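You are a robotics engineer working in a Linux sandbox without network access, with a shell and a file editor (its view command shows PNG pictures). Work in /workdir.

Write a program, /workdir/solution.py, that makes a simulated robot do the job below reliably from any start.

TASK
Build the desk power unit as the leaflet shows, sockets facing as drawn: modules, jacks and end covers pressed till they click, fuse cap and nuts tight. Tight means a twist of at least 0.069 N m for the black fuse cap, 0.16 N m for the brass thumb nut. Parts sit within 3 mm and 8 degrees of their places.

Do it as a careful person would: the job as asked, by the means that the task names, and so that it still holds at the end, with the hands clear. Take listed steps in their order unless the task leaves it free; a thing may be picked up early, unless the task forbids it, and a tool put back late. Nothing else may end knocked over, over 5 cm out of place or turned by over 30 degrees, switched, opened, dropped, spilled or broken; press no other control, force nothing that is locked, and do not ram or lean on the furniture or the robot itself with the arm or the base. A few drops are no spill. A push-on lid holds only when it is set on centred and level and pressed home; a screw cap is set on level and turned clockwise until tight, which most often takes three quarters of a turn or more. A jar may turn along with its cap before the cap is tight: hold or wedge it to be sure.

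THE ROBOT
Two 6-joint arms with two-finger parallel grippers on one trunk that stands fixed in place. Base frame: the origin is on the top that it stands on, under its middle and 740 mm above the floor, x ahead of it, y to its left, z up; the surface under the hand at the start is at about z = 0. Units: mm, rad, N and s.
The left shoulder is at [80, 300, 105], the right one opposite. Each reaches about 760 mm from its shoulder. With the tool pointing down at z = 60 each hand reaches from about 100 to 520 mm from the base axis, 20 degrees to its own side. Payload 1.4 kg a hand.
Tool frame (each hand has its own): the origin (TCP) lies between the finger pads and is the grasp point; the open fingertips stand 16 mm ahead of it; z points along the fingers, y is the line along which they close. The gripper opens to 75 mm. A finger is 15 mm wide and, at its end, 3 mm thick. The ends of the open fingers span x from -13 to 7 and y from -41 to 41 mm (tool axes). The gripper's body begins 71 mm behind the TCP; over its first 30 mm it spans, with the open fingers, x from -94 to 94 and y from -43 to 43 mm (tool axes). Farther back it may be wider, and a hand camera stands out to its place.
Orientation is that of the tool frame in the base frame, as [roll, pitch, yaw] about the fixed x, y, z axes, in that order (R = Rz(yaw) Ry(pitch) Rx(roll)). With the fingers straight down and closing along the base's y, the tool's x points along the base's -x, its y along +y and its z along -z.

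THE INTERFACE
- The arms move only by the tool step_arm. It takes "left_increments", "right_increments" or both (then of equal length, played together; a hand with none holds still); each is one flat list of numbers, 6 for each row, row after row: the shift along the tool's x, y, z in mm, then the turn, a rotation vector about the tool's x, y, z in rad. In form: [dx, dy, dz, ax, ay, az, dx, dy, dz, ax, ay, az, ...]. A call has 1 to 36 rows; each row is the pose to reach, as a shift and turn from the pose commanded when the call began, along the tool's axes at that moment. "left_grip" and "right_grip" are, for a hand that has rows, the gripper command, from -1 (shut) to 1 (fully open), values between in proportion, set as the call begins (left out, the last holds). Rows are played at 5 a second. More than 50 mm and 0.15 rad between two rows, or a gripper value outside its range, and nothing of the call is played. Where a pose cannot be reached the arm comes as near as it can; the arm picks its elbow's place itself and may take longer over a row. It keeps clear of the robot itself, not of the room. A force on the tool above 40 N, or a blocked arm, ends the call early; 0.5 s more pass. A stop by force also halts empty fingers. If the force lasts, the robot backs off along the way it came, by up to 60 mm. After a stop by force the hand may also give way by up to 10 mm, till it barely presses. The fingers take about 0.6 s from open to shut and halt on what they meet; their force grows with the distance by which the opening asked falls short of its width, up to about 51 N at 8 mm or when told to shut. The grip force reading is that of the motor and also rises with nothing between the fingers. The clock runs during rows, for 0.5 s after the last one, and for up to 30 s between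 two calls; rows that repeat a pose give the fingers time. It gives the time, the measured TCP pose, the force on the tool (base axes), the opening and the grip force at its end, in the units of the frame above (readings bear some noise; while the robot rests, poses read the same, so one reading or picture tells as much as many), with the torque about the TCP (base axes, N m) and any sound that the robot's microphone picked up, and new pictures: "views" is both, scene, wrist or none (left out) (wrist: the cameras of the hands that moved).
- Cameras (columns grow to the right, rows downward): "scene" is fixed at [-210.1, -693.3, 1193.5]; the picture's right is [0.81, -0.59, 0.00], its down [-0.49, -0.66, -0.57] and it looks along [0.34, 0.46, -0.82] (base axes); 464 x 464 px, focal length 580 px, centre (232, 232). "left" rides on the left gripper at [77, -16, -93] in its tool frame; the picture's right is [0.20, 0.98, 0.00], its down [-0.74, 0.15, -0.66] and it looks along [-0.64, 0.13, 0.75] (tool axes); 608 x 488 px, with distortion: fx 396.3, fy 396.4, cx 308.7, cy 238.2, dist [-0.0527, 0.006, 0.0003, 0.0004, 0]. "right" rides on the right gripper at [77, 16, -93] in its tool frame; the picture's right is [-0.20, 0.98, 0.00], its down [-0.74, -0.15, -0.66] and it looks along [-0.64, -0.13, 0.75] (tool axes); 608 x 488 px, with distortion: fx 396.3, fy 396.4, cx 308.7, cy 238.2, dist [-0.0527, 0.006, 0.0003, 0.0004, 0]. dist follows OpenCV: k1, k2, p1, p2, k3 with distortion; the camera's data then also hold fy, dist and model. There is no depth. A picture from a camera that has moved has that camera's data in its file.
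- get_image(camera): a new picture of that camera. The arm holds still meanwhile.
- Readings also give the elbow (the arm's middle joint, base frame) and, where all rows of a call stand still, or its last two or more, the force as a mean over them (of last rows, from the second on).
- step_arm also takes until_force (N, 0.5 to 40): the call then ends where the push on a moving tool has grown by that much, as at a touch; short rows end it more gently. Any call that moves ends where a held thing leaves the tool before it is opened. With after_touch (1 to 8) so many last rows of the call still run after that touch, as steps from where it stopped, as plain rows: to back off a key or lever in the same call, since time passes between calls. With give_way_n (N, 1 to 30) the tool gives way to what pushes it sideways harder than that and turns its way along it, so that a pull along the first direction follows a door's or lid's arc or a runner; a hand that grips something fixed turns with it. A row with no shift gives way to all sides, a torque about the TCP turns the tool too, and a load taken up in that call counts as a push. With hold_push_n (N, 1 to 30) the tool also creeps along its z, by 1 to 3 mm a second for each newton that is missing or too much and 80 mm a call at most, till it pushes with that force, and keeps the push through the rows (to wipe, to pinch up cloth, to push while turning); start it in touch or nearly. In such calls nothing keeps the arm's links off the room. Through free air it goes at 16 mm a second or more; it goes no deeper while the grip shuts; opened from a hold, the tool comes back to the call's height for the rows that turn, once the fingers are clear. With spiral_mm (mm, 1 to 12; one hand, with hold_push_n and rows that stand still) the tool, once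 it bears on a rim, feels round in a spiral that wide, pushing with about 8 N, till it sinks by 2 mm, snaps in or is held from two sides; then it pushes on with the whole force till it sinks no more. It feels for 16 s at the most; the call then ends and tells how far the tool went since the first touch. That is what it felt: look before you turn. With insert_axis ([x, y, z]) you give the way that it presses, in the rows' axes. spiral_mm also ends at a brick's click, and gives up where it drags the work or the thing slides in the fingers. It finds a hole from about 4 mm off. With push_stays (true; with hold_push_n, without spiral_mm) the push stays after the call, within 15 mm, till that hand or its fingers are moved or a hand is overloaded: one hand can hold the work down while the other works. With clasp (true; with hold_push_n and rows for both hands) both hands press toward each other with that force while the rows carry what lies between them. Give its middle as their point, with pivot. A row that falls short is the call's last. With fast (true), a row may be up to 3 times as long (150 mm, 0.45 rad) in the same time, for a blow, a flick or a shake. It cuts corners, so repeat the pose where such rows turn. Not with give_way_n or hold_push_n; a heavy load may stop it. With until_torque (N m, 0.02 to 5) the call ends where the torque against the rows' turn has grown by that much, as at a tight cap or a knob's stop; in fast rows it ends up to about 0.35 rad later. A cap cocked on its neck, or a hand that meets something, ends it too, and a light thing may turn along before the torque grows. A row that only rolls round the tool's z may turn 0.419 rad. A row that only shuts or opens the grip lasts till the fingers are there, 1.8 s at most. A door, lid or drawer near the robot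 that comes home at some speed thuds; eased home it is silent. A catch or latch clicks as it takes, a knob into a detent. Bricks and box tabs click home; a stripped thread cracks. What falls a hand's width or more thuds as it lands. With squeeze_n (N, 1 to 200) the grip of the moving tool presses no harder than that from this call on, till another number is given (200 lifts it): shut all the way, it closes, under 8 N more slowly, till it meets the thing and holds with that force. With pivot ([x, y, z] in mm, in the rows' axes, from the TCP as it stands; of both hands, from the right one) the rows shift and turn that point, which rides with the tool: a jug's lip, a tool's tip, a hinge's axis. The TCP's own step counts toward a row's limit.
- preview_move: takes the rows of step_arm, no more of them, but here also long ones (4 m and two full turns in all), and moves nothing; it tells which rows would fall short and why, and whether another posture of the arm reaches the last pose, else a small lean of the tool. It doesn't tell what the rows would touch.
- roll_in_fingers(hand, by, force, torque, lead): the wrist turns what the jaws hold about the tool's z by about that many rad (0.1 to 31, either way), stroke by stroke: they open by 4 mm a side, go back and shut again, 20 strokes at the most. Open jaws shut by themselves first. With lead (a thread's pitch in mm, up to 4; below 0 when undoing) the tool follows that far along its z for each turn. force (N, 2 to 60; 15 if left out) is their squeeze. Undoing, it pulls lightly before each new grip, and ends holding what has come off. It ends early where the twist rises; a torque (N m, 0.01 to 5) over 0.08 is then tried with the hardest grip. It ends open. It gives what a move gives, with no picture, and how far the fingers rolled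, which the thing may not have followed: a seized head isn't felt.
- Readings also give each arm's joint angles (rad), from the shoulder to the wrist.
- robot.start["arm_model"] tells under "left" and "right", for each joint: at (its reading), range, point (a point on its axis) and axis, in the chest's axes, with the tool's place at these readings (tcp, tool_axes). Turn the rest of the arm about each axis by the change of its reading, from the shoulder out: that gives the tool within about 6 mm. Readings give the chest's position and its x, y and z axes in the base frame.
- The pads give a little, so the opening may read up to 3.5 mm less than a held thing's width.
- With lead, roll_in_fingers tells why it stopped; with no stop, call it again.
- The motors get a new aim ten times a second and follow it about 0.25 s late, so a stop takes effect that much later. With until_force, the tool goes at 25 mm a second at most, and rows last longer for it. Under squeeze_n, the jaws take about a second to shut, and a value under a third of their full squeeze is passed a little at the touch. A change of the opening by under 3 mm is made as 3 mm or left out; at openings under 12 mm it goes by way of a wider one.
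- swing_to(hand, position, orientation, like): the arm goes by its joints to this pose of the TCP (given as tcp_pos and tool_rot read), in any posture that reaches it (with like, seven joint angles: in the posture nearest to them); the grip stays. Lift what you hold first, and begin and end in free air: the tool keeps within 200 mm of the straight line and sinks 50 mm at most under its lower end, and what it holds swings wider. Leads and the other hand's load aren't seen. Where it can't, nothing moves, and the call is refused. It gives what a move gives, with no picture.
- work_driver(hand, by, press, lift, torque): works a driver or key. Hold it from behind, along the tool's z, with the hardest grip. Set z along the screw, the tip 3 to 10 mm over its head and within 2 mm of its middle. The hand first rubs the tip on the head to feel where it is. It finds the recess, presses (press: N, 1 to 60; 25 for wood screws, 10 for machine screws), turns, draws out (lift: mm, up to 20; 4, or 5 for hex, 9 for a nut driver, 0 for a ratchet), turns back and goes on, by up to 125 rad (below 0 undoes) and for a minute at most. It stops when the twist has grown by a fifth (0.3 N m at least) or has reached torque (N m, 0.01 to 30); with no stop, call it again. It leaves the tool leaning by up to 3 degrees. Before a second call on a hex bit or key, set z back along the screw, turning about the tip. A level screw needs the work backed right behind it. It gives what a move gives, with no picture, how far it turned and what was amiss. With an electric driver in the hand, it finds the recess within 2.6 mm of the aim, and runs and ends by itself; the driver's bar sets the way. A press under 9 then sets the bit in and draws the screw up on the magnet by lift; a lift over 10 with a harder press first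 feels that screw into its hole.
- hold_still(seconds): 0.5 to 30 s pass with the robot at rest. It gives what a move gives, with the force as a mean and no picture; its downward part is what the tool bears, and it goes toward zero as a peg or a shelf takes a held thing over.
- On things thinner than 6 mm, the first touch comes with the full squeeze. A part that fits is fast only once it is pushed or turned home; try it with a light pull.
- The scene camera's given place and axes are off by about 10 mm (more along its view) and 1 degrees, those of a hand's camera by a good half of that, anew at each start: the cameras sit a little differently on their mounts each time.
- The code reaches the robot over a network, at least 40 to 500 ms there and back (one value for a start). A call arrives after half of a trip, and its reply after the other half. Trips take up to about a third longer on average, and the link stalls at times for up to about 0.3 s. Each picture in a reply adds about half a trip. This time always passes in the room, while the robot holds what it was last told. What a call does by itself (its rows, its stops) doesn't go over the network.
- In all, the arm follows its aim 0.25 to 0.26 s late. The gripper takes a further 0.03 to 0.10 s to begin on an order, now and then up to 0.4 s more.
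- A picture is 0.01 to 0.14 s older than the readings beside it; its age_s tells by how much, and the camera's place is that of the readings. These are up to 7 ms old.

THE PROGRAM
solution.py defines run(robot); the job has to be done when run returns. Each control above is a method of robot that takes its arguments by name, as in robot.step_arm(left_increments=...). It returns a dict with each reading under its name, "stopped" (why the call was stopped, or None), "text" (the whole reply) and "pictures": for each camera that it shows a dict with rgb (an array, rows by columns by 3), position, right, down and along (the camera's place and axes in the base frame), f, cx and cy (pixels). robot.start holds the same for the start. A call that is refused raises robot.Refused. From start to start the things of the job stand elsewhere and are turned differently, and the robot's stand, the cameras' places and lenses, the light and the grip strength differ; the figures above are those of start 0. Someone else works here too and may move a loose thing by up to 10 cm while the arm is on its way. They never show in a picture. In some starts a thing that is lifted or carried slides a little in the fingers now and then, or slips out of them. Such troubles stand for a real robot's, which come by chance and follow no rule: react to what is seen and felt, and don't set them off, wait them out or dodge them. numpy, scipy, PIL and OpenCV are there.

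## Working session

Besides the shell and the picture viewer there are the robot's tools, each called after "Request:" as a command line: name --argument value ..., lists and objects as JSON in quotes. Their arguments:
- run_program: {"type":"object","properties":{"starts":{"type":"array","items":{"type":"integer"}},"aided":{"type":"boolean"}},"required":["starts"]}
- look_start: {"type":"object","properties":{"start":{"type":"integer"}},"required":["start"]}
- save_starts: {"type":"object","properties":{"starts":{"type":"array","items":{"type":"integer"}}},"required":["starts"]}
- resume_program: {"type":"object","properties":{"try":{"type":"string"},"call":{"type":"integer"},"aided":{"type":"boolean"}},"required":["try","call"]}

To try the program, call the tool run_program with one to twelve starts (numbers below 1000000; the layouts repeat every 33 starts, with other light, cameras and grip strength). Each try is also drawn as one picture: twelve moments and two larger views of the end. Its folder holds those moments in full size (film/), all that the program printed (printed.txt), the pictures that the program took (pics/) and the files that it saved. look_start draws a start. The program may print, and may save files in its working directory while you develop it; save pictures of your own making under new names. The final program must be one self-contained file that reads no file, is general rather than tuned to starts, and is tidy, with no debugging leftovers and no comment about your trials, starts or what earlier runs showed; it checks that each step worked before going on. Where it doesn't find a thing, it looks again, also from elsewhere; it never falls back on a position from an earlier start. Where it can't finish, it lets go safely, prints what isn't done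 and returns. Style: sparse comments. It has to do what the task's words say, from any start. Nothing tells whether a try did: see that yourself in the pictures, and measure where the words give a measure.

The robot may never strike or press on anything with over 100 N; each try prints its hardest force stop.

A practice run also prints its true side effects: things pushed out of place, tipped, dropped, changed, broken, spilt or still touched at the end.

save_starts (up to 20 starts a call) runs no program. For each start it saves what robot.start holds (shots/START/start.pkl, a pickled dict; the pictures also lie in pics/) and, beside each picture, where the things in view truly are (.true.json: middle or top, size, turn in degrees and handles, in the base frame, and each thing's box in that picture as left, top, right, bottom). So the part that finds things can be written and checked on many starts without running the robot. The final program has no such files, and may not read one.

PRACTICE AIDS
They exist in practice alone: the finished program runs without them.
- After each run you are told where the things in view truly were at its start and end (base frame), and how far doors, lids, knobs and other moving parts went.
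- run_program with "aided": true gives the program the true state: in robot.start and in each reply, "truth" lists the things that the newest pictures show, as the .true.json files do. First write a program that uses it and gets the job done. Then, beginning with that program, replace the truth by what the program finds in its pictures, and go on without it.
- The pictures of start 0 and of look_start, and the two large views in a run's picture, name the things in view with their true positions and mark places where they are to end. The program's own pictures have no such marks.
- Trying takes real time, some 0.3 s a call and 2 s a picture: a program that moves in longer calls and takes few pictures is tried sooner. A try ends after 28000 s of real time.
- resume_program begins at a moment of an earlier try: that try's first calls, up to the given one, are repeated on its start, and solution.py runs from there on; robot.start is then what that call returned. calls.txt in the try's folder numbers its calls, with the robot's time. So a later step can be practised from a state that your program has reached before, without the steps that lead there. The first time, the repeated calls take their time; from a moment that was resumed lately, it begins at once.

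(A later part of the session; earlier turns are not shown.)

```bash
cd /workdir && cat src/10_geom.py src/20_shapes.py src/25_parts.py
```

```text
"""Builds the desk power unit with two arms and their hand cameras.

The hands survey the top, and every part is found by fitting its edges to the pictures. A part is set down and
taken again until it hangs upright from a hand that reaches its place, and is then guided in by sight.
"""
import contextlib
import itertools
import re

import cv2
import numpy as np
from scipy import ndimage
from scipy.spatial import ConvexHull
from scipy.spatial.distance import cdist
from scipy.spatial.transform import Rotation

DEG = np.pi / 180
UP = np.array([0., 0, 1])
DOWN = np.diag([-1., 1, -1])


class Failed(Exception):
    """A step did not work out."""


# ---------------------------------------------------------------- geometry

def rot(vector):
    return cv2.Rodrigues(np.array(vector, float))[0]


def rotvec(R):
    return Rotation.from_matrix(R).as_rotvec()


def pose(R=None, p=(0, 0, 0)):
    M = np.eye(4)
    if R is not None:
        M[:3, :3] = R
    M[:3, 3] = p
    return M


def shift(x=0., y=0., z=0.):
    return pose(p=(x, y, z))


def turn(x=0., y=0., z=0.):
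    return pose(rot((x, y, z)))


def about(point, M):
    return shift(*point) @ M @ shift(*-np.array(point))


def inv(M):
    return pose(M[:3, :3].T, -M[:3, :3].T @ M[:3, 3])


def apply(M, points):
    return np.asarray(points, float) @ M[:3, :3].T + M[:3, 3]


def from_twist(t):
    return pose(rot(t[3:]), t[:3])


def to_twist(M):
    return np.r_[M[:3, 3], rotvec(M[:3, :3])]


def adjoint(M):
    A = np.zeros((6, 6))
    A[:3, :3] = A[3:, 3:] = M[:3, :3]
    A[:3, 3:] = np.cross(M[:3, 3], M[:3, :3].T).T
    return A


def norm(v):
    return np.linalg.norm(v, axis=-1)


def unit(v):
    return v / np.maximum(norm(v), 1e-9)[..., None]


def outside(beyond):
    """The distance from a box, given how far beyond its faces a point lies along each axis."""
    return norm(np.maximum(beyond, 0)) + np.minimum(beyond.max(-1), 0)


def between(A, B, share):
    return pose(A[:3, :3] @ rot(rotvec(A[:3, :3].T @ B[:3, :3]) * share), A[:3, 3] + (B[:3, 3] - A[:3, 3]) * share)


def apart(A, B, lever=30.):
    return norm(to_twist(inv(A) @ B) * (1, 1, 1, lever, lever, lever))


def nearest(poses, M):
    return int(np.argmin([apart(other, M, 200) for other in poses]))


def disc(radius):
    return cv2.getStructuringElement(cv2.MORPH_ELLIPSE, (2 * radius + 1, 2 * radius + 1))


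def grid(*axes):
    return np.stack(np.meshgrid(*axes, indexing='ij'), -1).astype(float)


# ---------------------------------------------------------------- kinematics

BASES = {'left': np.array([60., 300, 105]), 'right': np.array([60., -300, 105])}
SHOULDER, UPPER_ARM, FOREARM, WRIST, BEND = 20., 264., 252.24, 74., 0.2402
WRIST_TO_TCP = np.array([44., 0, 166.3])
LIMITS = np.array([[-2.58, -1.536, 0.44, -1.536, -1.536, -2.059], [2.58, 2.059, 3.054, 1.536, 1.536, 2.059]])


def links(side, q):
    """Frames of the six joints, then of the tool."""
    steps = (shift(*BASES[side]) @ turn(z=q[0]), shift(SHOULDER) @ turn(y=q[1]),
             shift(z=UPPER_ARM) @ turn(y=q[2] - BEND), shift(z=FOREARM) @ turn(y=q[3] + BEND - np.pi),
             shift(z=-WRIST) @ turn(x=q[4]), turn(z=q[5]), pose(DOWN, DOWN @ WRIST_TO_TCP))
    return list(itertools.accumulate(steps, np.matmul))


def forward(side, q):
    """Tool poses for one or many sets of joint angles."""
    q = np.asarray(q, float)
    a = q.reshape(-1, 6).T
    fore, pitch = a[1] + a[2] - BEND, a[1] + a[2] + a[3] - np.pi
    r = SHOULDER + UPPER_ARM * np.sin(a[1]) + FOREARM * np.sin(fore) - WRIST * np.sin(pitch)
    z = UPPER_ARM * np.cos(a[1]) + FOREARM * np.cos(fore) - WRIST * np.cos(pitch)
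    R = Rotation.from_euler('ZYX', np.c_[a[0], pitch, a[4]]) * Rotation.from_rotvec(np.outer(a[5], UP))
    M = np.tile(np.eye(4), (len(r), 1, 1))
    M[:, :3, :3] = R.as_matrix() @ DOWN
    M[:, :3, 3] = BASES[side] + np.c_[r * np.cos(a[0]), r * np.sin(a[0]), z] + M[:, :3, :3] @ WRIST_TO_TCP
    return M.reshape(q.shape[:-1] + (4, 4))


def inverse(side, M):
    """Joint angles for one or many tool poses, and how far inside their limits they lie."""
    R = M[..., :3, :3]
    w = M[..., :3, 3] - R @ WRIST_TO_TCP - BASES[side]
    R = R @ DOWN
    yaw = np.arctan2(w[..., 1], w[..., 0])
    c, s = np.cos(yaw)[..., None], np.sin(yaw)[..., None]
    out, across = c * R[..., 0, :] + s * R[..., 1, :], c * R[..., 1, :] - s * R[..., 0, :]
    pitch = np.arctan2(out[..., 2], R[..., 2, 2])
    r = norm(w[..., :2]) - SHOULDER + WRIST * np.sin(pitch)
    z = w[..., 2] + WRIST * np.cos(pitch)
    elbow = np.arccos(np.clip((r * r + z * z - UPPER_ARM ** 2 - FOREARM ** 2) / (2 * UPPER_ARM * FOREARM), -1, 1))
    lift = np.arctan2(r, z) - np.arctan2(FOREARM * np.sin(elbow), UPPER_ARM + FOREARM * np.cos(elbow))
    q = np.stack([yaw, lift, elbow + BEND, pitch + np.pi - lift - elbow - BEND,
                  -np.arcsin(np.clip(across[..., 2], -1, 1)), np.arctan2(across[..., 0], across[..., 1])], -1)
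    return q, np.minimum(q - LIMITS[0], LIMITS[1] - q).min(-1)


# ---------------------------------------------------------------- shapes

COLOURS = dict(top=(105, 130, 115), finger=(52, 52, 52), black=(38, 38, 38), hole=(18, 18, 18), slate=(58, 59, 62),
               white=(195, 195, 188), grey=(105, 107, 110), metal=(135, 136, 138), red=(165, 35, 30),
               yellow=(195, 165, 25), blue=(35, 70, 160), green=(35, 130, 50), orange=(200, 110, 30),
               purple=(110, 50, 145), brass=(140, 110, 20), wood=(165, 120, 70))
PAINTS = list(COLOURS)
PALETTE = np.array(list(COLOURS.values()), float)


def square(hx, hy, z, x=0., y=0.):
    return np.array([[x - hx, y - hy, z], [x + hx, y - hy, z], [x + hx, y + hy, z], [x - hx, y + hy, z]], float)


def circle(r, z, x=0., y=0., n=12):
    a = np.arange(n) * 2 * np.pi / n
    r = r * (1 + (np.pi / n) ** 2 / 3)
    return np.c_[x + r * np.cos(a), y + r * np.sin(a), np.full(n, float(z))]


def box(colour, hx, hy, z0, z1, x=0., y=0., chamfer=0.):
    foot = [square(hx - chamfer, hy - chamfer, z0, x, y)] if chamfer else []
    return colour, foot + [square(hx, hy, z0 + chamfer, x, y), square(hx, hy, z1, x, y)]


def turned(colour, profile, x=0.):
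    return colour, [circle(r, z, x) for r, z in profile]


def facing(polygon):
    return unit(np.cross(polygon, np.roll(polygon, -1, 0)).sum(0))


class Shape:
    """Convex solids, each a stack of rings, with flat marks for holes and labels."""

    def __init__(self, solids, marks=()):
        self.solids = [np.vstack(rings) for _, rings in solids]
        self.marks = [(PAINTS.index(colour), ring, facing(ring)) for colour, ring in marks]
        faces, paints, edges, self.starts = [], [], [], []
        for colour, rings in solids:
            first, n, last = len(faces), len(rings[0]), len(rings) - 1
            self.starts.append(first)
            faces += [rings[0][::-1], rings[-1]]
            for k, i in itertools.product(range(last + 1), range(n)):
                j, side = (i + 1) % n, first + 2 + k * n
                edges.append((rings[k][i], rings[k][j], side - n + i if k else first,
                              side + i if k < last else first + 1, False))
                if k < last:
                    faces.append(np.array([rings[k][i], rings[k][j], rings[k + 1][j], rings[k + 1][i]]))
                    edges.append((rings[k][j], rings[k + 1][j], side + i, side + j, n > 4))
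            paints += [PAINTS.index(colour)] * (len(faces) - first)
        self.normals = np.array([facing(f) for f in faces])
        self.offsets = np.array([n @ f.mean(0) for n, f in zip(self.normals, faces)])
        self.paints = np.array(paints)
        self.owner = np.searchsorted(self.starts, np.arange(len(faces)), 'right') - 1
        for _, ring, normal in self.marks:
            host = int(np.argmax(self.normals @ normal))
            edges += [(a, b, host, host, False) for a, b in zip(ring, np.roll(ring, -1, 0))]
        self.a, self.b, self.face_a, self.face_b, self.smooth = (np.array(column) for column in zip(*edges))
        self.points = np.vstack(self.solids)
        self.low, self.high = self.points.min(0), self.points.max(0)
        self.centre = (self.low + self.high) / 2
        self.radius = norm(self.points - self.centre).max()

    def cast(self, eye, rays):
        """Distance, face normal and paint where each ray first meets the shape."""
        slope = rays @ self.normals.T
        t = (self.offsets - self.normals @ eye) / np.where(np.abs(slope) < 1e-9, 1e-9, slope)
        enter = np.where(slope < 0, t, -1e9)
        near = np.maximum.reduceat(enter, self.starts, 1)
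        near[(near > np.minimum.reduceat(np.where(slope < 0, 1e9, t), self.starts, 1)) | (near < 0)] = np.inf
        solid, distance = near.argmin(1), near.min(1)
        face = np.where(self.owner == solid[:, None], enter, -2e9).argmax(1)
        paint, hit = self.paints[face], eye + rays * np.minimum(distance, 1e6)[:, None]
        for colour, ring, normal in self.marks:
            inward = np.cross(normal, np.roll(ring, -1, 0) - ring)
            inside = (hit @ inward.T > (ring * inward).sum(1)).all(1)
            paint[inside & (np.abs((hit - ring[0]) @ normal) < 0.01)] = colour
        return distance, self.normals[face], paint


# ---------------------------------------------------------------- parts

def spins(n):
    return np.array([turn(z=2 * np.pi * k / n) for k in range(n)])


class Kind:
    """A sort of thing, drawn upright about the middle of its foot: x along the housing, y away from the robot.

    `grip` is the height above which the pads may hold it, `axes` are the lines along which they may close and
    `turns` tells how often it looks the same in one turn about z.
    """

    def __init__(self, name, solids, marks=(), count=1, grip=0., axes=(), turns=2):
        self.name, self.shape, self.count = name, Shape(solids, marks), count
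        self.grip, self.axes, self.round = grip, axes, turns == ROUND
        self.twins = spins(turns)
        sides = [(1, 0, 0), (0, 1, 0), (-1, 0, 0), (0, -1, 0)][:max(4 // turns, 1)]
        self.rests = [shift(*-self.shape.centre * (1, 1, 0))] + [self.rest(down) for down in sides + [(0, 0, 1)] if axes]

    def rest(self, down):
        """The pose, centred over the origin, in which it lies on the face that looks this way."""
        centre, faces = self.shape.centre, ConvexHull(self.shape.points).equations
        normal = faces[np.argmin(faces[:, :3] @ down / (faces @ np.r_[centre, 1])), :3] * (np.abs(down) + UP > 0)
        R = Rotation.align_vectors([-UP], [unit(normal)])[0].as_matrix()
        return pose(R, np.r_[-(R @ centre)[:2], -(self.shape.points @ R[2]).min()])


def module(name, colour, half, solids=(), marks=(), foot=None, axes=(0, 1, 2), **more):
    solids = [box(foot or colour, half - 1.45, 20.3, 0, 22.1, chamfer=1.8), box(colour, half, 22.35, 22.1, TOP), *solids]
    return Kind(name, solids, marks, grip=22., axes=axes, **more)


ROUND, TOP, BOTH = 24, 39.9, (-1, 1)
WALLS = -180 + 22.5 * np.array([0, 1, 2, 4, 6, 8, 10, 11, 15, 16])
FLOOR, RIM, FASCIA, STUD_X, STUD_TOP, TONGUE_X, TONGUE_TOP = 6., 27.9, 17., 197.9, 53.2, 222.5, 22.2
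PORTS = dict(zip(('blue', 'green', 'orange', 'purple'), 21 * (np.arange(4) - 1.5)))
PINS = [('hole', circle(3.75, TOP, 0, 11.05))] + [('hole', circle(2.7, TOP, s * 9.55, -8)) for s in BOTH]

SWITCH = module('switch module', 'black', 10.8, [box('red', 6.2, 13, TOP, 42.6)], axes=(0, 1))
HOLDER = module('fuse module', 'yellow', 10.8, [turned('black', [(6.9, TOP), (6.9, 46)])], [('hole', circle(3.6, 46))],
                axes=(0, 1))
WHITE = module('white socket', 'white', 22.1, marks=PINS, foot='grey', count=3, turns=1)
RED = module('red socket', 'red', 22.1, marks=PINS, turns=1)
CHARGER = module('charger module', 'grey', 10.8, marks=[('hole', square(6.5, 2.7, TOP, 0, s * 9)) for s in BOTH])
DATA = module('data module', 'black', 44.6, axes=(1, 2), turns=1,
              marks=[mark for colour, x in PORTS.items()
                     for mark in (('hole', square(7.8, 8.7, TOP, x)), (colour, square(7.5, 4.5, TOP, x, 15.5)))])
NUMBER = module('number module', 'blue', 10.8)
JACKS = [Kind(colour + ' jack', [box(colour, 7.4, 8.35, 0, 31, chamfer=1.65)], [('hole', square(5.8, 4.5, 31))],
              axes=(0, 1, 2)) for colour in PORTS]
FUSE = Kind('fuse', [turned('metal', [(3.1, 0), (3.1, 5.5)]), turned('white', [(2.95, 5.5), (2.95, 26.2)]),
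                     turned('metal', [(3.1, 26.2), (3.1, 31.7)])], axes=(1,), turns=ROUND)
CAP = Kind('fuse cap', [turned('black', [(10.2, 0), (10.2, 18.1), (8.8, 19.5)])], axes=(1,), turns=ROUND)
NUT = Kind('thumb nut', [turned('brass', [(7, 0), (7, 3.8)]), turned('brass', [(12.2, 3.8), (12.2, 13.9)])],
           [('hole', circle(3.25, 13.9))], count=2, grip=4., axes=(1,), turns=ROUND)
COVER = Kind('end cover', [box('black', 8.8, 28.9, 0, 38.9)], [('hole', square(4.2, 17.8, 0)[::-1])], count=2,
             axes=(0, 1, 2))
FRAME = Kind('fascia frame', [solid for s in BOTH for solid in (box('slate', 16.1, 28.7, 0, FASCIA, s * 196.5),
                                                               box('slate', 180.4, 2.8, 0, FASCIA, 0, s * 25.9))],
             [('hole', circle(3.7, FASCIA, s * STUD_X)) for s in BOTH], axes=(1,))
BLOCK = Kind('wooden block', [box('wood', 20, 20, 0, 15.4)], turns=4)
HOUSING = Kind('housing', [box('metal', 232, 28.85, 2.8, FLOOR)] + [box('metal', 1.5, 21.15, FLOOR, RIM, x) for x in WALLS[1:-1]]
               + [solid for s in BOTH for solid in (
                   box('metal', 212.8, 3.85, FLOOR, RIM, 0, s * 25), box('metal', 17.15, 21.15, FLOOR, RIM, s * 195.65),
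                   turned('metal', [(2.7, RIM), (2.7, STUD_TOP - 1.5), (1.6, STUD_TOP)], s * STUD_X),
                   ('metal', [square(3.9 - c, 17.4 - c, z, s * TONGUE_X)
                              for c, z in ((0, FLOOR), (0, TONGUE_TOP - 1.5), (1.5, TONGUE_TOP))]))])
MODULES = [SWITCH, HOLDER, WHITE, WHITE, WHITE, RED, CHARGER, DATA, NUMBER]
LOOSE = list(dict.fromkeys(MODULES)) + JACKS + [CAP, NUT, COVER, BLOCK]


def finger(s):
    rings = []
    for z, outer in (-62, 22), (-46, 19.8), (-13, 6.5), (13.6, 2.05):
        front, back, inner = np.array([6.5, -4.3, -1.05]) + np.array([1.1, -67.8, 3.9]) * (16 - z) / 78
        rings.append(square((front - back) / 2, (outer - inner) / 2, z, (front + back) / 2, s * (outer + inner) / 2))
    rings[3][[0, 3], 2] -= 1.65
    return Kind('finger', [('finger', rings[:3]), ('finger', rings[2:])])


FINGERS = {s: finger(s) for s in BOTH}
PALM = Shape([box('finger', 52, 70, -100, -60, x=-42)])
HAND = Shape([box('finger', 100, 62, -200, 16)])
LINKS = [Shape([box('finger', 52, 55, -105, 45, x=5)]), Shape([box('finger', 42, 52, -40, UPPER_ARM + 40)]),
         Shape([box('finger', 60, 45, -40, FOREARM + 35, x=-20)]), Shape([box('finger', 70, 45, -WRIST - 35, 35)])]
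STAND = Kind('stand', [turned('finger', [(47, 0), (47, 90)]), box('finger', 30, 30, 90, 200),
                       box('finger', 120, 55, 150, 700, x=-120)]
             + [box('finger', *size, x, y) for x, y, _ in BASES.values() for size in ((37, 101, 0, 4), (30, 34, 4, 135))])
```

```bash
cd /workdir && cat src/55_find.py src/60_world.py
```

```text
# ---------------------------------------------------------------- finding things

CELL, CORNER, CELLS = 2., np.array([-260., -900.]), (560, 900)
ON_TOP = np.array([1., 1, 0, 0, 0, 0.03])


def cells(points):
    return (points[..., :2] - CORNER) / CELL


def fill(image, points, value):
    cv2.fillConvexPoly(image, cv2.convexHull(np.int32(points[:, 1::-1] * 16 + 0.5)), value, shift=4)


def overhead(view, labels, z):
    """The labels of a view laid onto the map at a height."""
    K = np.array([[view.focal[0], 0, view.middle[0]], [0, view.focal[1], view.middle[1]], [0, 0, 1]])
    H = K @ inv(view.pose)[:3] @ np.array([[0, CELL, CORNER[0]], [CELL, 0, CORNER[1]], [0, 0, z], [0, 0, 1]])
    steep = view.rays(grid(*[np.arange(4, n, 8) for n in view.size]))[..., 2].T < -0.45
    labels = labels * cv2.resize(np.uint8(steep), labels.shape[::-1])
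    return cv2.warpPerspective(labels, H, CELLS[::-1], flags=cv2.INTER_NEAREST | cv2.WARP_INVERSE_MAP)


def unexplained(view, bodies, margin=2):
    return view.labels * ~(view.cover([(b.shape, b.pose) for b in bodies], margin) & (view.labels > SHADE))


def find_long(kind, views, bodies):
    """Slides and turns the footprint of the housing or the frame over what the views show."""
    maps = np.array([overhead(view, unexplained(view, bodies), 8) for view in views])
    field = np.float32(((maps > SHADE).sum(0) - np.isin(maps, (BARE, SHADE)).sum(0)) / ((maps > HIDDEN).sum(0) + 0.3))
    field = cv2.resize(field, None, fx=0.5, fy=0.5, interpolation=cv2.INTER_AREA)
    found = []
    for yaw in np.arange(-180, 0, 1.5) * DEG:
        inside = np.zeros((131, 131), np.uint8)
        for solid in kind.shape.solids:
            fill(inside, apply(turn(z=yaw), solid) / (2 * CELL) + 65, 1)
        ring = cv2.dilate(inside, disc(3)) - cv2.dilate(inside, disc(1))
        _, score, _, at = cv2.minMaxLoc(cv2.filter2D(field, -1, np.float32(inside / inside.sum() - ring / ring.sum())))
        found.append((score, shift(*CORNER + (np.array(at[::-1]) * 2 + 0.5) * CELL) @ turn(z=yaw)))
    score, at = max(found, key=lambda pair: pair[0])
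    return Body(kind, at) if score > 0.7 else None


def agreement(view, body, scene):
    """By how many pixels the colours go better with the body than without it, and how many it shows."""
    outline = view.project(apply(body.pose, body.shape.points))
    low, high = np.clip(outline.min(0), 0, view.size), np.clip(outline.max(0), 0, view.size)
    step = max(np.sqrt(np.prod(high - low) / 900), 1)
    pixels = grid(np.arange(low[0], high[0], step), np.arange(low[1], high[1], step)).reshape(-1, 2)
    _, _, paint, owner = view.cast(pixels, [body] + [b for b in scene if b is not body])
    labels = view.label_at(pixels)
    own = (owner == 0) & (MISFIT[0, labels] + MISFIT[paint, labels] > 0)
    return np.array([(MISFIT[0, labels] - MISFIT[paint, labels])[own].sum(), own.sum()]) * step ** 2


def near(bodies, spot, reach):
    return [b for b in bodies if norm(b.centre - spot) < b.shape.radius + reach]


def compare(guesses, views, scene, reaches=(6, 3)):
    """Fits rival guesses at one thing. Returns those that hold, each after its score."""
    rows = []
    for body in guesses:
        body.loosen(4 * ON_TOP)
        traces = fit([(view, body) for view in views], scene, reaches)
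        rows.append([sum(t.support() * t.weight.sum() for t in traces), sum(t.weight.sum() for t in traces),
                     *sum(agreement(view, body, scene) for view in views)])
    found, sought, gain, area = np.array(rows).T + 1e-6
    scores = (found - 0.55 * sought) / sought.max() + gain / area.max() - [0.15 * (b.pose[2, 2] < -0.9) for b in guesses]
    shiny = np.array([body.kind is FUSE for body in guesses])
    good = (found > (0.55 + 0.1 * shiny) * sought) & (shiny | (gain > 0.5 * area) & (area > 40))
    return [(scores[i], guesses[i]) for i in np.flatnonzero(good)]


def orient_cover(view, body, scene):
    """Turns an end cover end for end if its dark slot shows on the other face than believed."""
    for z, sign in (0, 1), (body.shape.high[2], -1):
        points = apply(body.pose, grid((-6.3, -1.5, 1.5, 6.3), np.linspace(-14, 14, 9), [z])[:, :, 0])
        pixels = view.project(points)
        distance = view.cast(pixels.reshape(-1, 2), [body] + scene)[0].reshape(4, -1)
        shown = ((np.abs(distance - norm(points - view.eye)) < 0.5) & view.shows(pixels)).all(0)
        width = abs(np.linalg.det([unit(pixels[0, -1] - pixels[0, 0]), pixels[3, 4] - pixels[0, 4]]))
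        if shown.sum() > 2 and width > 6:
            levels = view.sample(pixels)[:, shown].mean((1, 2))
            body.certainty += sign * width ** 2 * np.sign(0.7 * levels[[0, 3]].min() - levels[1:3].mean())
    if body.certainty < 0:
        body.place(body.pose @ shift(z=body.shape.high[2]) @ turn(y=np.pi))
    body.certainty = min(abs(body.certainty), 400)


def likely(blob, kinds):
    guesses = sorted((guess for kind in kinds for guess in blob.guesses(kind)), key=lambda pair: pair[0])
    return [body for misfit, body in guesses[:20] if misfit < min(1.5 * guesses[0][0] + 0.8, 6)]


def surplus(guess, bodies):
    """What speaks against a guess because all of its kind are known already."""
    return 0.2 * (sum(body.kind is guess.kind for body in bodies) >= guess.kind.count)


def discover(fresh, views, bodies, kinds, allowed, most=3):
    """New bodies for the blobs that the known ones leave unexplained in the fresh views, each judged in `most` views."""
    new, tried = [], []
    for by_colour, alone in (False, 0.85), (True, 0.6), (True, 0.25):
        found = [b for view in fresh for b in blobs(view, unexplained(view, bodies + new), by_colour)]
        for blob in sorted((b for b in found if b.alone > alone and allowed(b.spot)), key=lambda b: -b.merit):
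            spot, scene = blob.spot, near(bodies + new, blob.spot, 120)
            if np.mean(blob.view.cast(blob.pixels, scene)[3] >= 0) > 0.3 or sum(norm(t - spot) < 25 for t in tried) > 2:
                continue
            labels = {v: v.label_at(v.project(spot)) for v in views if v is not blob.view and norm(v.eye - spot) < 700}
            others = sorted((v for v in labels if labels[v] > SHADE), key=lambda v: norm(v.eye - spot))
            guesses = likely(blob, kinds) if list(labels.values()).count(BARE) <= len(others) + 1 else []
            if guesses:
                tried.append(spot)
                rivals = compare(guesses, [blob.view] + others[:most - 1], scene)
                for score, body in sorted(rivals, key=lambda pair: surplus(pair[1], bodies + new) - pair[0]):
                    if not any(overlap(body, other) for other in scene):
                        body.merit, body.score = blob.merit, score
                        new.append(body)
                        break
    return new


def overlap(body, other):
    inner = body.shape.centre + np.array([0, 0.4, 0.75])[:, None, None] * (body.shape.points - body.shape.centre)
    depth = apply(inv(other.pose) @ body.pose, inner.reshape(-1, 3)) @ other.shape.normals.T - other.shape.offsets
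    return bool((np.maximum.reduceat(depth, other.shape.starts, 1) < 0).any())


def support(traces):
    return sum(t.support() * t.weight.sum() for t in traces) / (sum(t.weight.sum() for t in traces) + 1e-6)


def in_sight(view, bodies, reach):
    return [b for b in near(bodies, view.eye, reach) if view.shows(view.project(apply(b.pose, b.shape.points))).any()]


def fit_group(group, rough, views, others):
    """Fits bodies that are joined to the first of them, from several places near a rough pose. Returns the support."""
    offsets, tries = [inv(group[0].pose) @ body.pose for body in group], []
    for x, y in itertools.product(range(-42, 43, 14), (-10, 10)):
        drift = Unknown(6)
        for body, offset in zip(group, offsets):
            body.place(rough @ shift(x, y) @ offset)
            body.free(adjoint(inv(offset)) * 8 * ON_TOP, drift)
        for view in views:
            view.place(view.home)
            view.free(adjoint(inv(view.arm.mount)) * SLACK)
        traces = fit([(view, body) for view in views for body in in_sight(view, group, 500)], group + others, (16, 8, 3))
        tries.append((support(traces), group[0].pose))
    score, at = max(tries, key=lambda pair: pair[0])
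    for body, offset in zip(group, offsets):
        body.place(at @ offset)
    return score


def calibrate(views, bodies, reaches):
    """Fits the arms' errors and all bodies to all views at once."""
    for view in views:
        view.arm.slack = np.zeros(6)
        view.arm.anchor(view, SLACK, learn=True)
    for body in bodies:
        body.loosen(8 * ON_TOP)
    traces = fit([(view, body) for view in views for body in in_sight(view, bodies, 560)], bodies, reaches)
    for node in views + bodies:
        node.place(node.pose)
    return traces


# ---------------------------------------------------------------- the top and what is on it

ROOMY, SILL, LEAFLET_SLANT = 12., 45., 0.52
LOOK_SLACK, UNIT_SLACK = np.array([2, 2, 2, 0.01, 0.01, 0.01]), np.array([1., 1, 0, 0, 0, 0.005])
SPOTS = grid(np.arange(-60, 720, 20), np.arange(-760, 761, 20), [0]).reshape(-1, 3)
SPOTS = SPOTS[np.min([norm((SPOTS - base)[:, :2]) for base in BASES.values()], 0) < 650]


def at_cells(image, points):
    row, column = np.moveaxis(np.clip(cells(points) + 0.5, 0, np.array(CELLS) - 1).astype(int), -1, 0)
    return image[row, column]


def sharpness(offsets):
    """How well a camera sees spots of the top that lie this way from it."""
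    distance = norm(offsets)
    return np.clip((560 - distance) / 240, 0, 1) * np.clip((-offsets[..., 2] / distance - 0.45) / 0.3, 0, 1)


class World:
    """The free part of the top, the things lying on it and those that are built in."""

    def __init__(self):
        self.loose, self.built, self.stand = [], [], Body(STAND, np.eye(4))
        self.votes, self.seen = np.zeros(CELLS, np.float32), np.zeros(len(SPOTS))
        self.unit_fit = 1.
        self.chart([])

    @property
    def bodies(self):
        return self.built + self.loose

    def lying(self, kind):
        return [b for b in self.loose if b.kind is kind]

    def short_of(self, kind):
        return kind.count - sum(b.kind is kind for b in self.bodies)

    def chart(self, views):
        """Adds views to the map. Whatever lies beyond the top's edge or hides it counts as a wall."""
        for view in views:
            labels = overhead(view, unexplained(view, self.bodies, 4), 0)
            self.votes += (labels == BARE) + 0.4 * (labels == SHADE) - 0.5 * (labels > SHADE)
        top = cv2.morphologyEx(np.uint8(self.votes > 0.3), cv2.MORPH_OPEN, disc(3))
        for points in [apply(body.pose, body.shape.points) for body in self.bodies] + STAND.shape.solids:
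            fill(top, cells(points), 1)
        parts = cv2.connectedComponents(cv2.morphologyEx(top, cv2.MORPH_CLOSE, disc(18)))[1]
        whole = np.uint8(ndimage.binary_fill_holes(parts == np.argmax(np.bincount(parts.ravel(), minlength=2)[1:]) + 1))
        self.top, self.holes = cv2.erode(whole, disc(4)), cv2.morphologyEx(whole & ~top, cv2.MORPH_OPEN, disc(3))
        fill(whole, cells(square(345, 385, 0, x=85)), 1)
        row = int((130 - CORNER[0]) / CELL)
        whole[:row] |= whole[row]
        self.far = CORNER[0] + CELL * np.flatnonzero(whole.sum(1) > 20)[-1]
        self.inside = CELL * np.subtract(*(cv2.distanceTransform(m, cv2.DIST_L2, 5) for m in (whole, 1 - whole)))

    def on_top(self, spot):
        return spot[0] > -60 and at_cells(self.top, spot)

    def note(self, view):
        self.seen += sharpness(SPOTS - view.eye) * (view.label_at(view.project(SPOTS), cv2.erode(view.labels, disc(12))) > 0)

    def doubt(self, spot):
        """Marks the surroundings of a spot as the first place to search."""
        self.seen = np.minimum(self.seen, np.interp(norm((SPOTS - spot)[:, :2]), (0, 150, 151), (-2.5, -1.5, 99)))

    def interest(self):
        """How much each spot is worth a look: little seen, next to things, unexplained or holding a doubtful thing."""
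        weights = 0.2 ** self.seen * np.interp(at_cells(self.inside, SPOTS), (-120, 0), (0, 0.3))
        doubts = at_cells(cv2.dilate(self.holes, disc(15)), SPOTS) * any(self.short_of(k) > 0 for k in LOOSE)
        for body in self.loose:
            distance = norm(SPOTS - body.centre)
            weights += 0.03 ** self.seen * (distance < 130)
            doubts[distance < 45] = body.kind in LOOSE and (body.merit < 1 / 520 or self.short_of(body.kind) < 0)
        return (weights + 5 * doubts * 0.6 ** self.seen) * (self.distance(SPOTS, [self.stand], 25) >= 25)

    def distance(self, points, bodies, limit):
        """How far each point is from the boxes round these bodies' solids."""
        distance = np.full(len(points), float(limit))
        for body in bodies:
            corners = apply(body.pose, body.shape.points)
            close = np.flatnonzero(np.abs(points[:, 1] - corners[:, 1].mean()) < body.shape.radius + limit)
            close = close[((points[close] > corners.min(0) - limit) & (points[close] < corners.max(0) + limit)).all(1)]
            local = apply(inv(body.pose), points[close])
            for solid in body.shape.solids if len(close) else ():
                beyond = np.maximum(solid.min(0) - local, local - solid.max(0))
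                distance[close] = np.minimum(distance[close], outside(beyond))
        return distance

    def room(self, arm, q, width, ignore=(), parked=False):
        """For many joint readings, the arm's distance from all else. Behind it, a window frame may jut from the wall."""
        points, radii = arm.spheres(q, width)
        if arm.held and arm.held not in ignore:
            tools, shape = arm.tools(q) @ arm.hold, arm.held.shape
            load = grid(*[np.linspace(a, b, int((b - a) / 25) + 2) for a, b in zip(shape.low, shape.high)]).reshape(-1, 3)
            points = np.concatenate([points, load @ tools[:, :3, :3].transpose(0, 2, 1) + tools[:, None, :3, 3]], 1)
            radii = np.r_[radii, np.zeros(len(load))]
        x, y, z = np.moveaxis(points, -1, 0)
        behind = np.clip(np.min([(50 - x) / 50, (np.abs(y) - 300) / 30, (z - 170) / 50], 0), 0, 1)
        inside = at_cells(self.inside, points - np.clip(z, 0, 260)[..., None] * (LEAFLET_SLANT, 0, 0)) - SILL * behind
        room = 0.6 * (np.min([inside, self.far - x, x + 55 + np.maximum(z - 220, 0) * 3], 0) - radii)
        for bodies, chosen in (([b for b in self.bodies if b not in ignore], z - radii < 70 + ROOMY),
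                               ([self.stand], (x < 160) & (radii < 45))):
            distance = self.distance(points[chosen], bodies, 44 + ROOMY) - np.broadcast_to(radii, room.shape)[chosen]
            room[chosen] = np.minimum(room[chosen], distance)
        other = next(a for a in arm.rig.arms if a is not arm)
        theirs, sizes = other.spheres((other.solve(other.rest)[0] if parked else other.joints)[None], other.gap)
        own, their = ((r > 12) | (np.arange(len(r)) % 9 == 0) for r in (radii, sizes))
        gaps = cdist(points[:, own].reshape(-1, 3), theirs[0, their]) - sizes[their]
        bumps = [0.5 + norm((q - bump) * (30, 30, 25, 15, 15, 8)) for bump in arm.bumps]
        gaps = gaps.min(1).reshape(len(q), -1) - radii[own]
        return np.min([room.min(1), 0.3 * (gaps.min(1) - 40), (arm.leeway(q, width) + 6) / 4, *bumps], 0)

    def move_unit(self, at):
        carry = from_twist(to_twist(at @ inv(self.built[0].home)))
        for body in self.built:
            body.place(carry @ body.home)

    def locate(self, view):
        """Corrects a view, and with it the hand's pose, by the known things in it."""
        shown, nodes, tries = in_sight(view, self.bodies, 330), self.bodies + [view], []
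        for node in nodes:
            node.place(node.pose)
        for reaches in (12, 6, 3), (4, 3):
            view.arm.anchor(view, LOOK_SLACK)
            drift = Unknown(6)
            for body in self.bodies:
                body.place(body.home)
                if body in shown and body.kind is not HOUSING:
                    body.loosen(ON_TOP if body in self.loose else (0.3, 0.3, 0.15, 0, 0, 0.3 / body.shape.radius))
                if body in self.built:
                    body.free(adjoint(inv(body.home) @ self.built[0].home) * UNIT_SLACK, drift)
            traces = fit([(view, body) for body in shown], self.bodies, reaches)
            tries.append((support(traces), support([t for t in traces if t.body in self.built]),
                          LOOK_SLACK * view.terms[0][0].value, [node.pose for node in nodes]))
            if tries[-1][0] > 0.8:
                break
        _, self.unit_fit, slack, poses = max(tries, key=lambda found: found[0])
        view.arm.slack = view.arm.slack + slack
        if self.built:
            self.move_unit(poses[0])
        for node, at in zip(nodes, poses):
            if node not in self.built:
                node.place(at)

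    def revise(self, views, kinds):
        """Forgets what the last of these views shows to be gone or shows much better, and takes in what is new."""
        view, sharper = views[-1], []
        whole = [blob for blob in blobs(view, view.labels) if blob.alone > 0.85] if views[1:] else []
        for body in in_sight(view, [b for b in self.loose if b.kind is not FUSE], 450):
            gain, area = agreement(view, body, self.bodies)
            needed = body.merit * (0.7 if self.short_of(body.kind) < 0 else 1.4)
            if area > 150 and gain < 0.25 * area and view.label_at(view.project(body.centre)) != HIDDEN:
                self.loose.remove(body)
            elif body.kind is not FRAME and any(
                    blob.merit > needed and np.mean(view.cast(blob.pixels, [body])[3] == 0) > 0.15 for blob in whole):
                self.loose.remove(body)
                sharper.append(body)
        self.loose += discover([view], views, self.bodies, kinds, self.on_top)
        self.loose += [b for b in sharper if not any(overlap(b, other) or overlap(other, b) for other in self.loose)]
        for body in self.lying(COVER):
            orient_cover(view, body, self.bodies)
```

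```bash
cd /workdir && cat src/40_arm.py
```

```text
# ---------------------------------------------------------------- arms

JOINT_AXES = (2, 1, 1, 1, 0, 2)
MASSES = ((1, (0, 0, 132), 1.2), (2, (0, 0, 126), 1.), (3, (0, 0, 0), .45), (4, (0, 0, 0), .45), (5, (0, 0, -76), .7))
OFFSET_SPREAD = np.array([0.6, 0.8, 0.8, 3, 2.5, 3.5]) * DEG
SAG_SPREAD = np.array([0.08, 0.15, 0.5, 0.8]) * DEG
SLACK = np.array([0.7, 0.7, 0.7, 0.004, 0.004, 0.004])
OPEN, TIP, SPARE, FOOT = 75., 15., 6., (40, 101, 53)


def hand_spheres():
    """Spheres that cover the right hand: centre, radius and the side to which they move as the fingers open."""
    rows = []
    for s, z in itertools.product(BOTH, (TIP, 10, 4, -4, -13, -24, -36, -49, -62)):
        back, thick = np.interp(z, (-49, TIP), (-94, -11)), np.interp(z, (-46, -13, 16), (21, 6.5, 3))
        rows += [(x, s * y, z, 0.03 * (TIP - z), s)
                 for x in np.linspace(back, 7, int((22 - back) / 11)) for y in (0, thick + SPARE)]
    rows += [(x, y, -84, 18, 0) for x in range(-80, 1, 20) for y in (-24, 0, 24)]
    rows += [(-88, y, -56, 8, 0) for y in range(-45, 46, 15)] + [(-44, 0, z, 43, 0) for z in (-125, -165)]
    camera = [(25, 8, -115, 15), (55, 12, -115, 13), (73, 16, -107, 18), (89, 19, -113, 14), (88, 20, -81, 8), (71, 22, -61, 5)]
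    return np.array(rows + [(*row, 0) for row in camera])


SPHERES = hand_spheres()


def joint_twists(frames):
    return np.array([adjoint(inv(frames[6]) @ F)[:, 3 + a] for F, a in zip(frames, JOINT_AXES)]).T


def camera_pose(picture):
    axes = np.array([picture['right'], picture['down'], picture['along']], float).T
    return pose(Rotation.from_matrix(axes).as_matrix(), picture['position'])


def paced(poses, stride=42.):
    """Rows along a closely sampled way, easing in and out."""
    poses = np.asarray(poses)
    turns = Rotation.from_matrix(poses[:, :3, :3])
    cost = np.maximum(norm(np.diff(poses[:, :3, 3], axis=0)) / stride, (turns[:-1].inv() * turns[1:]).magnitude() / 0.14)
    clock = np.r_[0, np.cumsum(cost + 1e-9)]
    n = int(clock[-1] + 2.3)
    speed = np.minimum(np.minimum(0.5 * np.arange(1, n + 1), 0.35 * np.arange(n, 0, -1)), 1)
    speed = np.r_[speed[:n // 2], [1] * int(speed.sum() < clock[-1]), speed[n // 2:]]
    where = np.interp(np.cumsum(speed) / speed.sum() * clock[-1], clock, np.arange(len(poses)))
    index = np.minimum(where.astype(int), len(poses) - 2)
    return [between(poses[i], poses[i + 1], w - i) for i, w in zip(index, where)]


class Rig:
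    """The robot's arms, its newest reply and the number of clicks that it has heard."""

    def __init__(self, robot):
        self.robot, self.reply, self.clicks = robot, robot.start, 0
        self.arms = [Arm(self, side) for side in BASES]

    def step(self, rows, gap=None, **options):
        """Plays each arm's rows, which are poses as the motors read them. Returns why it stopped early, if it did."""
        for arm, poses in rows.items():
            options[arm.side + '_increments'] = np.concatenate([to_twist(inv(arm.command) @ M) for M in poses]).tolist()
            if gap is not None:
                options[arm.side + '_grip'] = float(np.clip(2 * gap / OPEN - 1, -1, 1))
        try:
            self.reply = self.robot.step_arm(**options)
        except self.robot.Refused as refusal:
            raise Failed(f'a move was refused: {refusal}') from None
        self.clicks += bool(re.search('heard:.*(snap|click)', self.reply['text']))
        for arm, poses in rows.items():
            arm.command = arm.read if re.search('commanded pose (is )?now|out of reach', self.reply['text']) else poses[-1]
            if 'out of reach' in self.reply['text'] and apart(arm.read, poses[-1], 100) > 8:
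                return f'the {arm.side} hand fell short'
        return self.reply['stopped']


class Arm:
    """One arm, and what is known of how its hand differs from the readings."""

    def __init__(self, rig, side):
        self.rig, self.side = rig, side
        self.command = self.read
        self.mount = inv(self.read) @ camera_pose(rig.reply['pictures'][side])
        self.errors, self.slack = Unknown(21), np.zeros(6)
        self.rest = pose(DOWN, BASES[side] + (200, 0, 15))
        self.held = self.hold = self.tone = self.blind = None
        self.bumps, mirror = [], -np.sign(BASES[side][1])
        self.hand = SPHERES * (1, mirror, 1, 1, mirror)
        ahead = links(side, inverse(side, pose(DOWN, BASES[side] + (340, 0, 25)))[0])
        self.base_play = np.c_[-DOWN @ joint_twists(ahead)[:3] * OFFSET_SPREAD, 2.5 * np.eye(3)]

    def reading(self, name):
        return np.array(self.rig.reply[f'{self.side}_{name}'], float)

    @property
    def read(self):
        return pose(Rotation.from_euler('xyz', self.reading('tool_rot')).as_matrix(), self.reading('tcp_pos'))

    @property
    def joints(self):
        return inverse(self.side, self.read)[0]

    @property
    def gap(self):
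        return float(self.reading('finger_gap'))

    @property
    def tool(self):
        return self.truly(self.read)

    @property
    def parked(self):
        return norm((self.tool - self.rest)[:3, 3]) < 30

    def trim(self, share=0.5):
        """Lets the next move make up for that share of the way by which the hand rests off its command."""
        self.command = between(self.command, self.read, share)

    def play(self, read):
        """How the hand moves with each error: joint offsets, the foot's shift and lean, sag, and the tool's seat."""
        frames = links(self.side, inverse(self.side, read)[0])
        J, foot = joint_twists(frames), adjoint(inv(read) @ shift(*BASES[self.side]))
        load = [sum(0.00981 * mass * np.cross(UP, apply(frames[k], at) - frames[j][:3, 3]) @ frames[j][:3, JOINT_AXES[j]]
                    for k, at, mass in MASSES if k >= j) for j in range(1, 5)]
        play = np.c_[J * OFFSET_SPREAD, np.zeros((6, 3)), foot[:, 3:5] * 0.4 * DEG, J[:, 1:5] * load * SAG_SPREAD,
                     np.diag([1.5, 1.5, 2, 0.009, 0.009, 0.009])]
        play[:, :9] += foot[:, :3] @ self.base_play
        return play

    def tools(self, q):
        """Quickly, for many joint readings: about where the tool truly is."""
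        true = forward(self.side, q + self.errors.value[:6] * OFFSET_SPREAD)
        return shift(*self.base_play @ self.errors.value[:9]) @ true

    def solve(self, tools):
        """Quickly, for many true poses: the joint readings and their room to the limits."""
        q, margin = inverse(self.side, shift(*-self.base_play @ self.errors.value[:9]) @ tools)
        q = q - self.errors.value[:6] * OFFSET_SPREAD
        return q, np.minimum(margin + 0.02, np.minimum(q - LIMITS[0], LIMITS[1] - q).min(-1))

    def truly(self, read):
        rest = self.play(read)[:, 9:] @ self.errors.value[9:] + self.slack
        return self.tools(inverse(self.side, read)[0]) @ from_twist(rest)

    def aim(self, tool):
        """The reading at which the tool truly has this pose."""
        read = forward(self.side, self.solve(tool)[0])
        for _ in range(2):
            read = read @ inv(self.truly(read)) @ tool
        return read

    def raised(self, tool, height):
        """The pose that much higher, away from the shoulder, and leaning outward as far as the arm's reach demands."""
        out = (tool[:3, 3] - BASES[self.side]) * (1, 1, 0)
        spot = tool[:3, 3] + UP * max(height, 0) + unit(out) * max(min(height - 20, 170 - norm(out)), 0)
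        leans = Rotation.from_rotvec(np.outer(np.arange(0, 50, 2) * DEG, np.cross(unit(out), UP))).as_matrix()
        tools = np.array([pose(lean @ tool[:3, :3], spot) for lean in leans])
        return tools[np.argmax(np.minimum(self.solve(tools)[1], 0.02))]

    def hand_at(self, tools, width):
        centres = self.hand[:, :3] @ tools[:, :3, :3].transpose(0, 2, 1) + tools[:, None, :3, 3]
        return centres + self.hand[:, 4:] * (tools[:, :3, 1] * np.reshape(width, (-1, 1)) / 2)[:, None]

    def leeway(self, q, width):
        """How much nearer to its own foot and shoulder the robot would let the hand come."""
        points = self.hand_at(forward(self.side, q), width) - BASES[self.side]
        foot = np.abs(points + BASES[self.side] * UP) - FOOT
        shoulder = norm(points - SHOULDER * np.c_[np.cos(q[:, 0]), np.sin(q[:, 0]), np.zeros(len(q))][:, None]) - 48
        return (np.minimum(outside(foot), shoulder) - self.hand[:, 3]).min(1)

    def spheres(self, q, width):
        """Centres and radii of spheres over the hand and the links, for many joint readings."""
        out = np.c_[np.cos(q[:, 0]), np.sin(q[:, 0]), np.zeros(len(q))][:, None]
        upper, fore, wrist, motor = (out * np.sin(a)[:, None, None] + UP * np.cos(a)[:, None, None]
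                                     for a in np.cumsum([q[:, 1], q[:, 2] - BEND, q[:, 3] + BEND, 0 * q[:, 0] - np.pi / 2], 0))
        arm = (BASES[self.side] + SHOULDER * out + UPPER_ARM * upper * np.c_[[0.5, 0.75, 1, 1, 1, 1, 1, 1]]
               + FOREARM * fore * np.c_[[0, 0, 0, 0.25, 0.5, 0.75, 1, 1]])
        arm[:, -1:] += WRIST * wrist + 67 * motor
        return np.concatenate([self.hand_at(self.tools(q), width), arm], 1), np.r_[SPHERES[:, 3], [48] * 7, 44]

    def anchor(self, view, slack, learn=False):
        """Sets a view where the readings say, free to give by `slack` and, to learn, with the arm's errors."""
        carry = adjoint(inv(self.mount))
        view.place(self.truly(view.read) @ self.mount)
        if learn:
            play = carry @ self.play(view.read)
            view.place(view.pose @ inv(from_twist(play @ self.errors.value)))
            view.free(play, self.errors)
        view.free(carry * slack)

    def view(self):
        """The newest picture of this hand's camera."""
        tool = self.tool
        view = View(self.rig.reply['pictures'][self.side], tool @ self.mount)
        view.arm, view.read = self, self.read
        things = [(FINGERS[s].shape, tool @ shift(y=s * self.gap / 2)) for s in BOTH] + [(PALM, tool)]
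        things += [pair for arm in self.rig.arms for pair in zip(LINKS, links(arm.side, arm.joints))]
        things += [(HAND, arm.read) for arm in self.rig.arms if arm is not self] + [(STAND.shape, np.eye(4))]
        view.hand = [(shape, inv(view.pose) @ at) for shape, at in things]
        return view
```

```bash
cd /workdir && cat src/65_moves.py
```

```text
# ---------------------------------------------------------------- moving and looking

CRUISE = 85.


class Mover:
    """Takes the hands about without touching anything, and keeps the world up to date from their pictures."""

    def __init__(self, robot):
        self.rig, self.world, self.dice = Rig(robot), World(), np.random.default_rng(0)

    def play(self, arm, rows, gap=None, views=None, **options):
        for first in range(0, len(rows), 36):
            if views and first + 36 >= len(rows):
                options['views'] = views
            stopped = self.rig.step({arm: rows[first:first + 36]}, gap, **options)
            if stopped:
                raise Failed(stopped)

    def wait(self, arm, rows=1, gap=None, **options):
        self.play(arm, [arm.command] * rows, gap, **options)

    def lowest(self, arm, q):
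        points, radii = arm.spheres(q, arm.gap)
        low = (points[..., 2] - radii).min(1)
        if arm.held:
            loads = arm.tools(q) @ arm.hold
            low = np.minimum(low, (loads[:, 2, :3] @ arm.held.shape.points.T).min(1) + loads[:, 2, 3])
        return low

    def way(self, arm, goal):
        """Joint readings from here to the goal: up, across and down."""
        ends = np.array([arm.joints, goal])
        up, down = (arm.solve(arm.raised(tool, CRUISE - low))[0] for tool, low in zip(arm.tools(ends), self.lowest(arm, ends)))
        need = min(self.world.room(arm, np.array([up, down]), arm.gap).min() - 0.5, ROOMY)
        ways, costs = [], []
        for spread in np.linspace(0, 1, 150):
            shares = np.sort(self.dice.uniform(-0.3, 1.3, (2, 6)).clip(0, 1), 0) if spread else np.c_[[1 / 3, 2 / 3]]
            vias = up + (down - up) * shares + spread * self.dice.normal((0, -0.2, 0, 0, 0, 0), 0.35)
            way = np.vstack([np.linspace(a, b, 10) for a, b in itertools.pairwise([up, *vias.clip(*LIMITS * 0.98), down])])
            room = min(self.world.room(arm, way, arm.gap).min(), self.lowest(arm, way).min() - 55)
            if room >= min(need, 2):
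                ways.append(way)
                costs.append(np.abs(np.diff(way, axis=0)).max(1).sum() + max(need - room, 0) / 2)
            if room >= need and (not spread or len(ways) > 5):
                break
        if not ways:
            raise Failed(f'the {arm.side} arm has no free way')
        return np.r_[np.linspace(ends[0], up, 4), ways[np.argmin(costs)], np.linspace(down, goal, 4)]

    def travel(self, arm, tool, gap=None, views=None):
        """Takes the hand to a pose. If it meets something, it backs off and keeps away from there in future."""
        arm.slack = np.zeros(6)
        way = self.way(arm, inverse(arm.side, arm.aim(tool))[0])
        rows = paced([arm.command, *forward(arm.side, way[1:])])
        try:
            self.play(arm, rows + rows[-1:], gap, views)
            if apart(arm.read, arm.command, 100) > 16:
                raise Failed(f'the {arm.side} hand fell short')
        except Failed as trouble:
            if 'held thing' not in str(trouble):
                arm.bumps.append(arm.joints)
                back = way[np.argmin(norm(way - arm.joints))::-1][:5]
                self.rig.step({arm: paced([arm.command, *forward(arm.side, back)])})
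            raise
        finally:
            arm.trim(np.interp(apart(arm.read, arm.command, 100), (1, 4), (0.2, 1)))

    def park(self, arm):
        if not arm.parked:
            self.travel(arm, arm.rest)

    def picture(self, arm):
        if arm.side not in self.rig.reply['pictures']:
            self.wait(arm, views='wrist')
        view = arm.view()
        if arm.tone is not None:
            label(view, arm.tone)
        return view

    def outlooks(self, arm, spots, weights):
        """Free poses from which the hand sees these spots well, the best first, each after its worth."""
        q = self.dice.uniform((-1.6, -0.8, 0.9, 0.5, -1.1, -1.95), (1.6, 0.9, 2.4, 1.48, 1.1, 1.95), (5000, 6))
        eyes = arm.tools(q) @ arm.mount
        good = np.flatnonzero((eyes[:, 2, 2] < -0.72) & (np.abs(eyes[:, 2, 3] - 300) < 90))
        good = good[self.lowest(arm, q[good]) > CRUISE]
        good = good[self.world.room(arm, q[good], 0) > 10][:300]
        worth = []
        for eye in eyes[good]:
            arm.blind.place(eye)
            worth.append(weights @ (sharpness(spots - eye[:3, 3]) * arm.blind.label_at(arm.blind.project(spots))))
        worth = worth / (1 + 0.08 * np.abs(q[good] - arm.joints).max(1))
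        return [(worth[i], arm, arm.tools(q[good[i]])) for i in np.argsort(-worth)[:4]]

    def scout(self, weights, arms, least=0.):
        """Takes the picture that shows most of the weighted spots, if it is worth that much."""
        wanted = weights > 0.02 * weights.max()
        choices = [choice for arm in arms for choice in self.outlooks(arm, SPOTS[wanted], weights[wanted])]
        for worth, arm, tool in sorted(choices, key=lambda choice: -choice[0]):
            if worth < least:
                return None
            try:
                self.travel(arm, tool, 0, 'wrist')
                return self.picture(arm)
            except Failed as trouble:
                print('looking from elsewhere:', trouble)
        raise Failed('no place to look from')

    def get_bearings(self):
        """Looks round from above the near part of the top, and learns the cameras' seats and the arms' errors."""
        rig, world, views = self.rig, self.world, []
        shots = {arm: [(rig.reply['pictures'][arm.side], arm.gap)] for arm in rig.arms}
        for gap in OPEN / 2, 0:
            rig.step({arm: [arm.read] * 4 for arm in rig.arms}, gap, views='wrist')
            for arm in rig.arms:
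                shots[arm].append((rig.reply['pictures'][arm.side], arm.gap))
        for arm in rig.arms:
            arm.blind = View(shots[arm][0][0], arm.mount)
            fingers = [(shape, np.eye(4)) for shape in (FINGERS[-1].shape, FINGERS[1].shape, PALM)]
            arm.blind.labels = np.pad(~arm.blind.cover(fingers, 14)[14:-14, 14:-14], 14)
            self.park(arm)
        for arm in rig.arms:
            own, before = [], world.seen.copy()
            for _ in range(6):
                weights = 0.35 ** (world.seen - 0.7 * before) * np.interp(at_cells(world.inside, SPOTS), (-250, 0), (0.1, 1))
                own.append(self.scout(weights * (SPOTS[:, 0] > 60), [arm]))
                own[-1].labels = np.uint8(arm.blind.labels)
                world.note(own[-1])
                shots[arm] = (shots[arm] + [(rig.reply['pictures'][arm.side], arm.gap)])[:5]
            self.park(arm)
            seat_camera(arm, shots[arm], own)
            arm.tone = top_tone(own)
            for view in own:
                label(view, arm.tone)
                arm.anchor(view, SLACK, learn=True)
            views += own
        match_blobs(views)
        for view in views:
            view.place(view.pose)
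        world.built = [b for b in [find_long(HOUSING, views, [])] if b]
        frame = [b for b in [find_long(FRAME, views, world.built)] if b]
        for most, reaches in (1, (12, 6, 3)), (3, (6, 3)):
            world.chart(views)
            world.loose = frame + discover(views, views, world.built + frame, LOOSE, world.on_top, most)
            calibrate(views, world.bodies, reaches)
            world.votes[:] = 0
        world.chart(views)
        world.seen[:] = 0
        for view in views:
            world.note(view)
        return views

    def survey(self):
        world, views = self.world, self.get_bearings()
        for _ in range(16):
            view = self.scout(world.interest(), self.rig.arms, 0 if any(world.short_of(k) for k in LOOSE) else 25)
            if not view:
                break
            views.append(view)
            world.locate(views[-1])
            world.chart(views[-1:])
            world.revise(views, LOOSE)
            world.note(views[-1])
        calibrate(views, world.bodies, (6, 3))
        world.votes[:] = 0
        world.chart(views)
        for view, body in itertools.product(views, world.lying(COVER)):
            orient_cover(view, body, world.bodies)
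        return views
```

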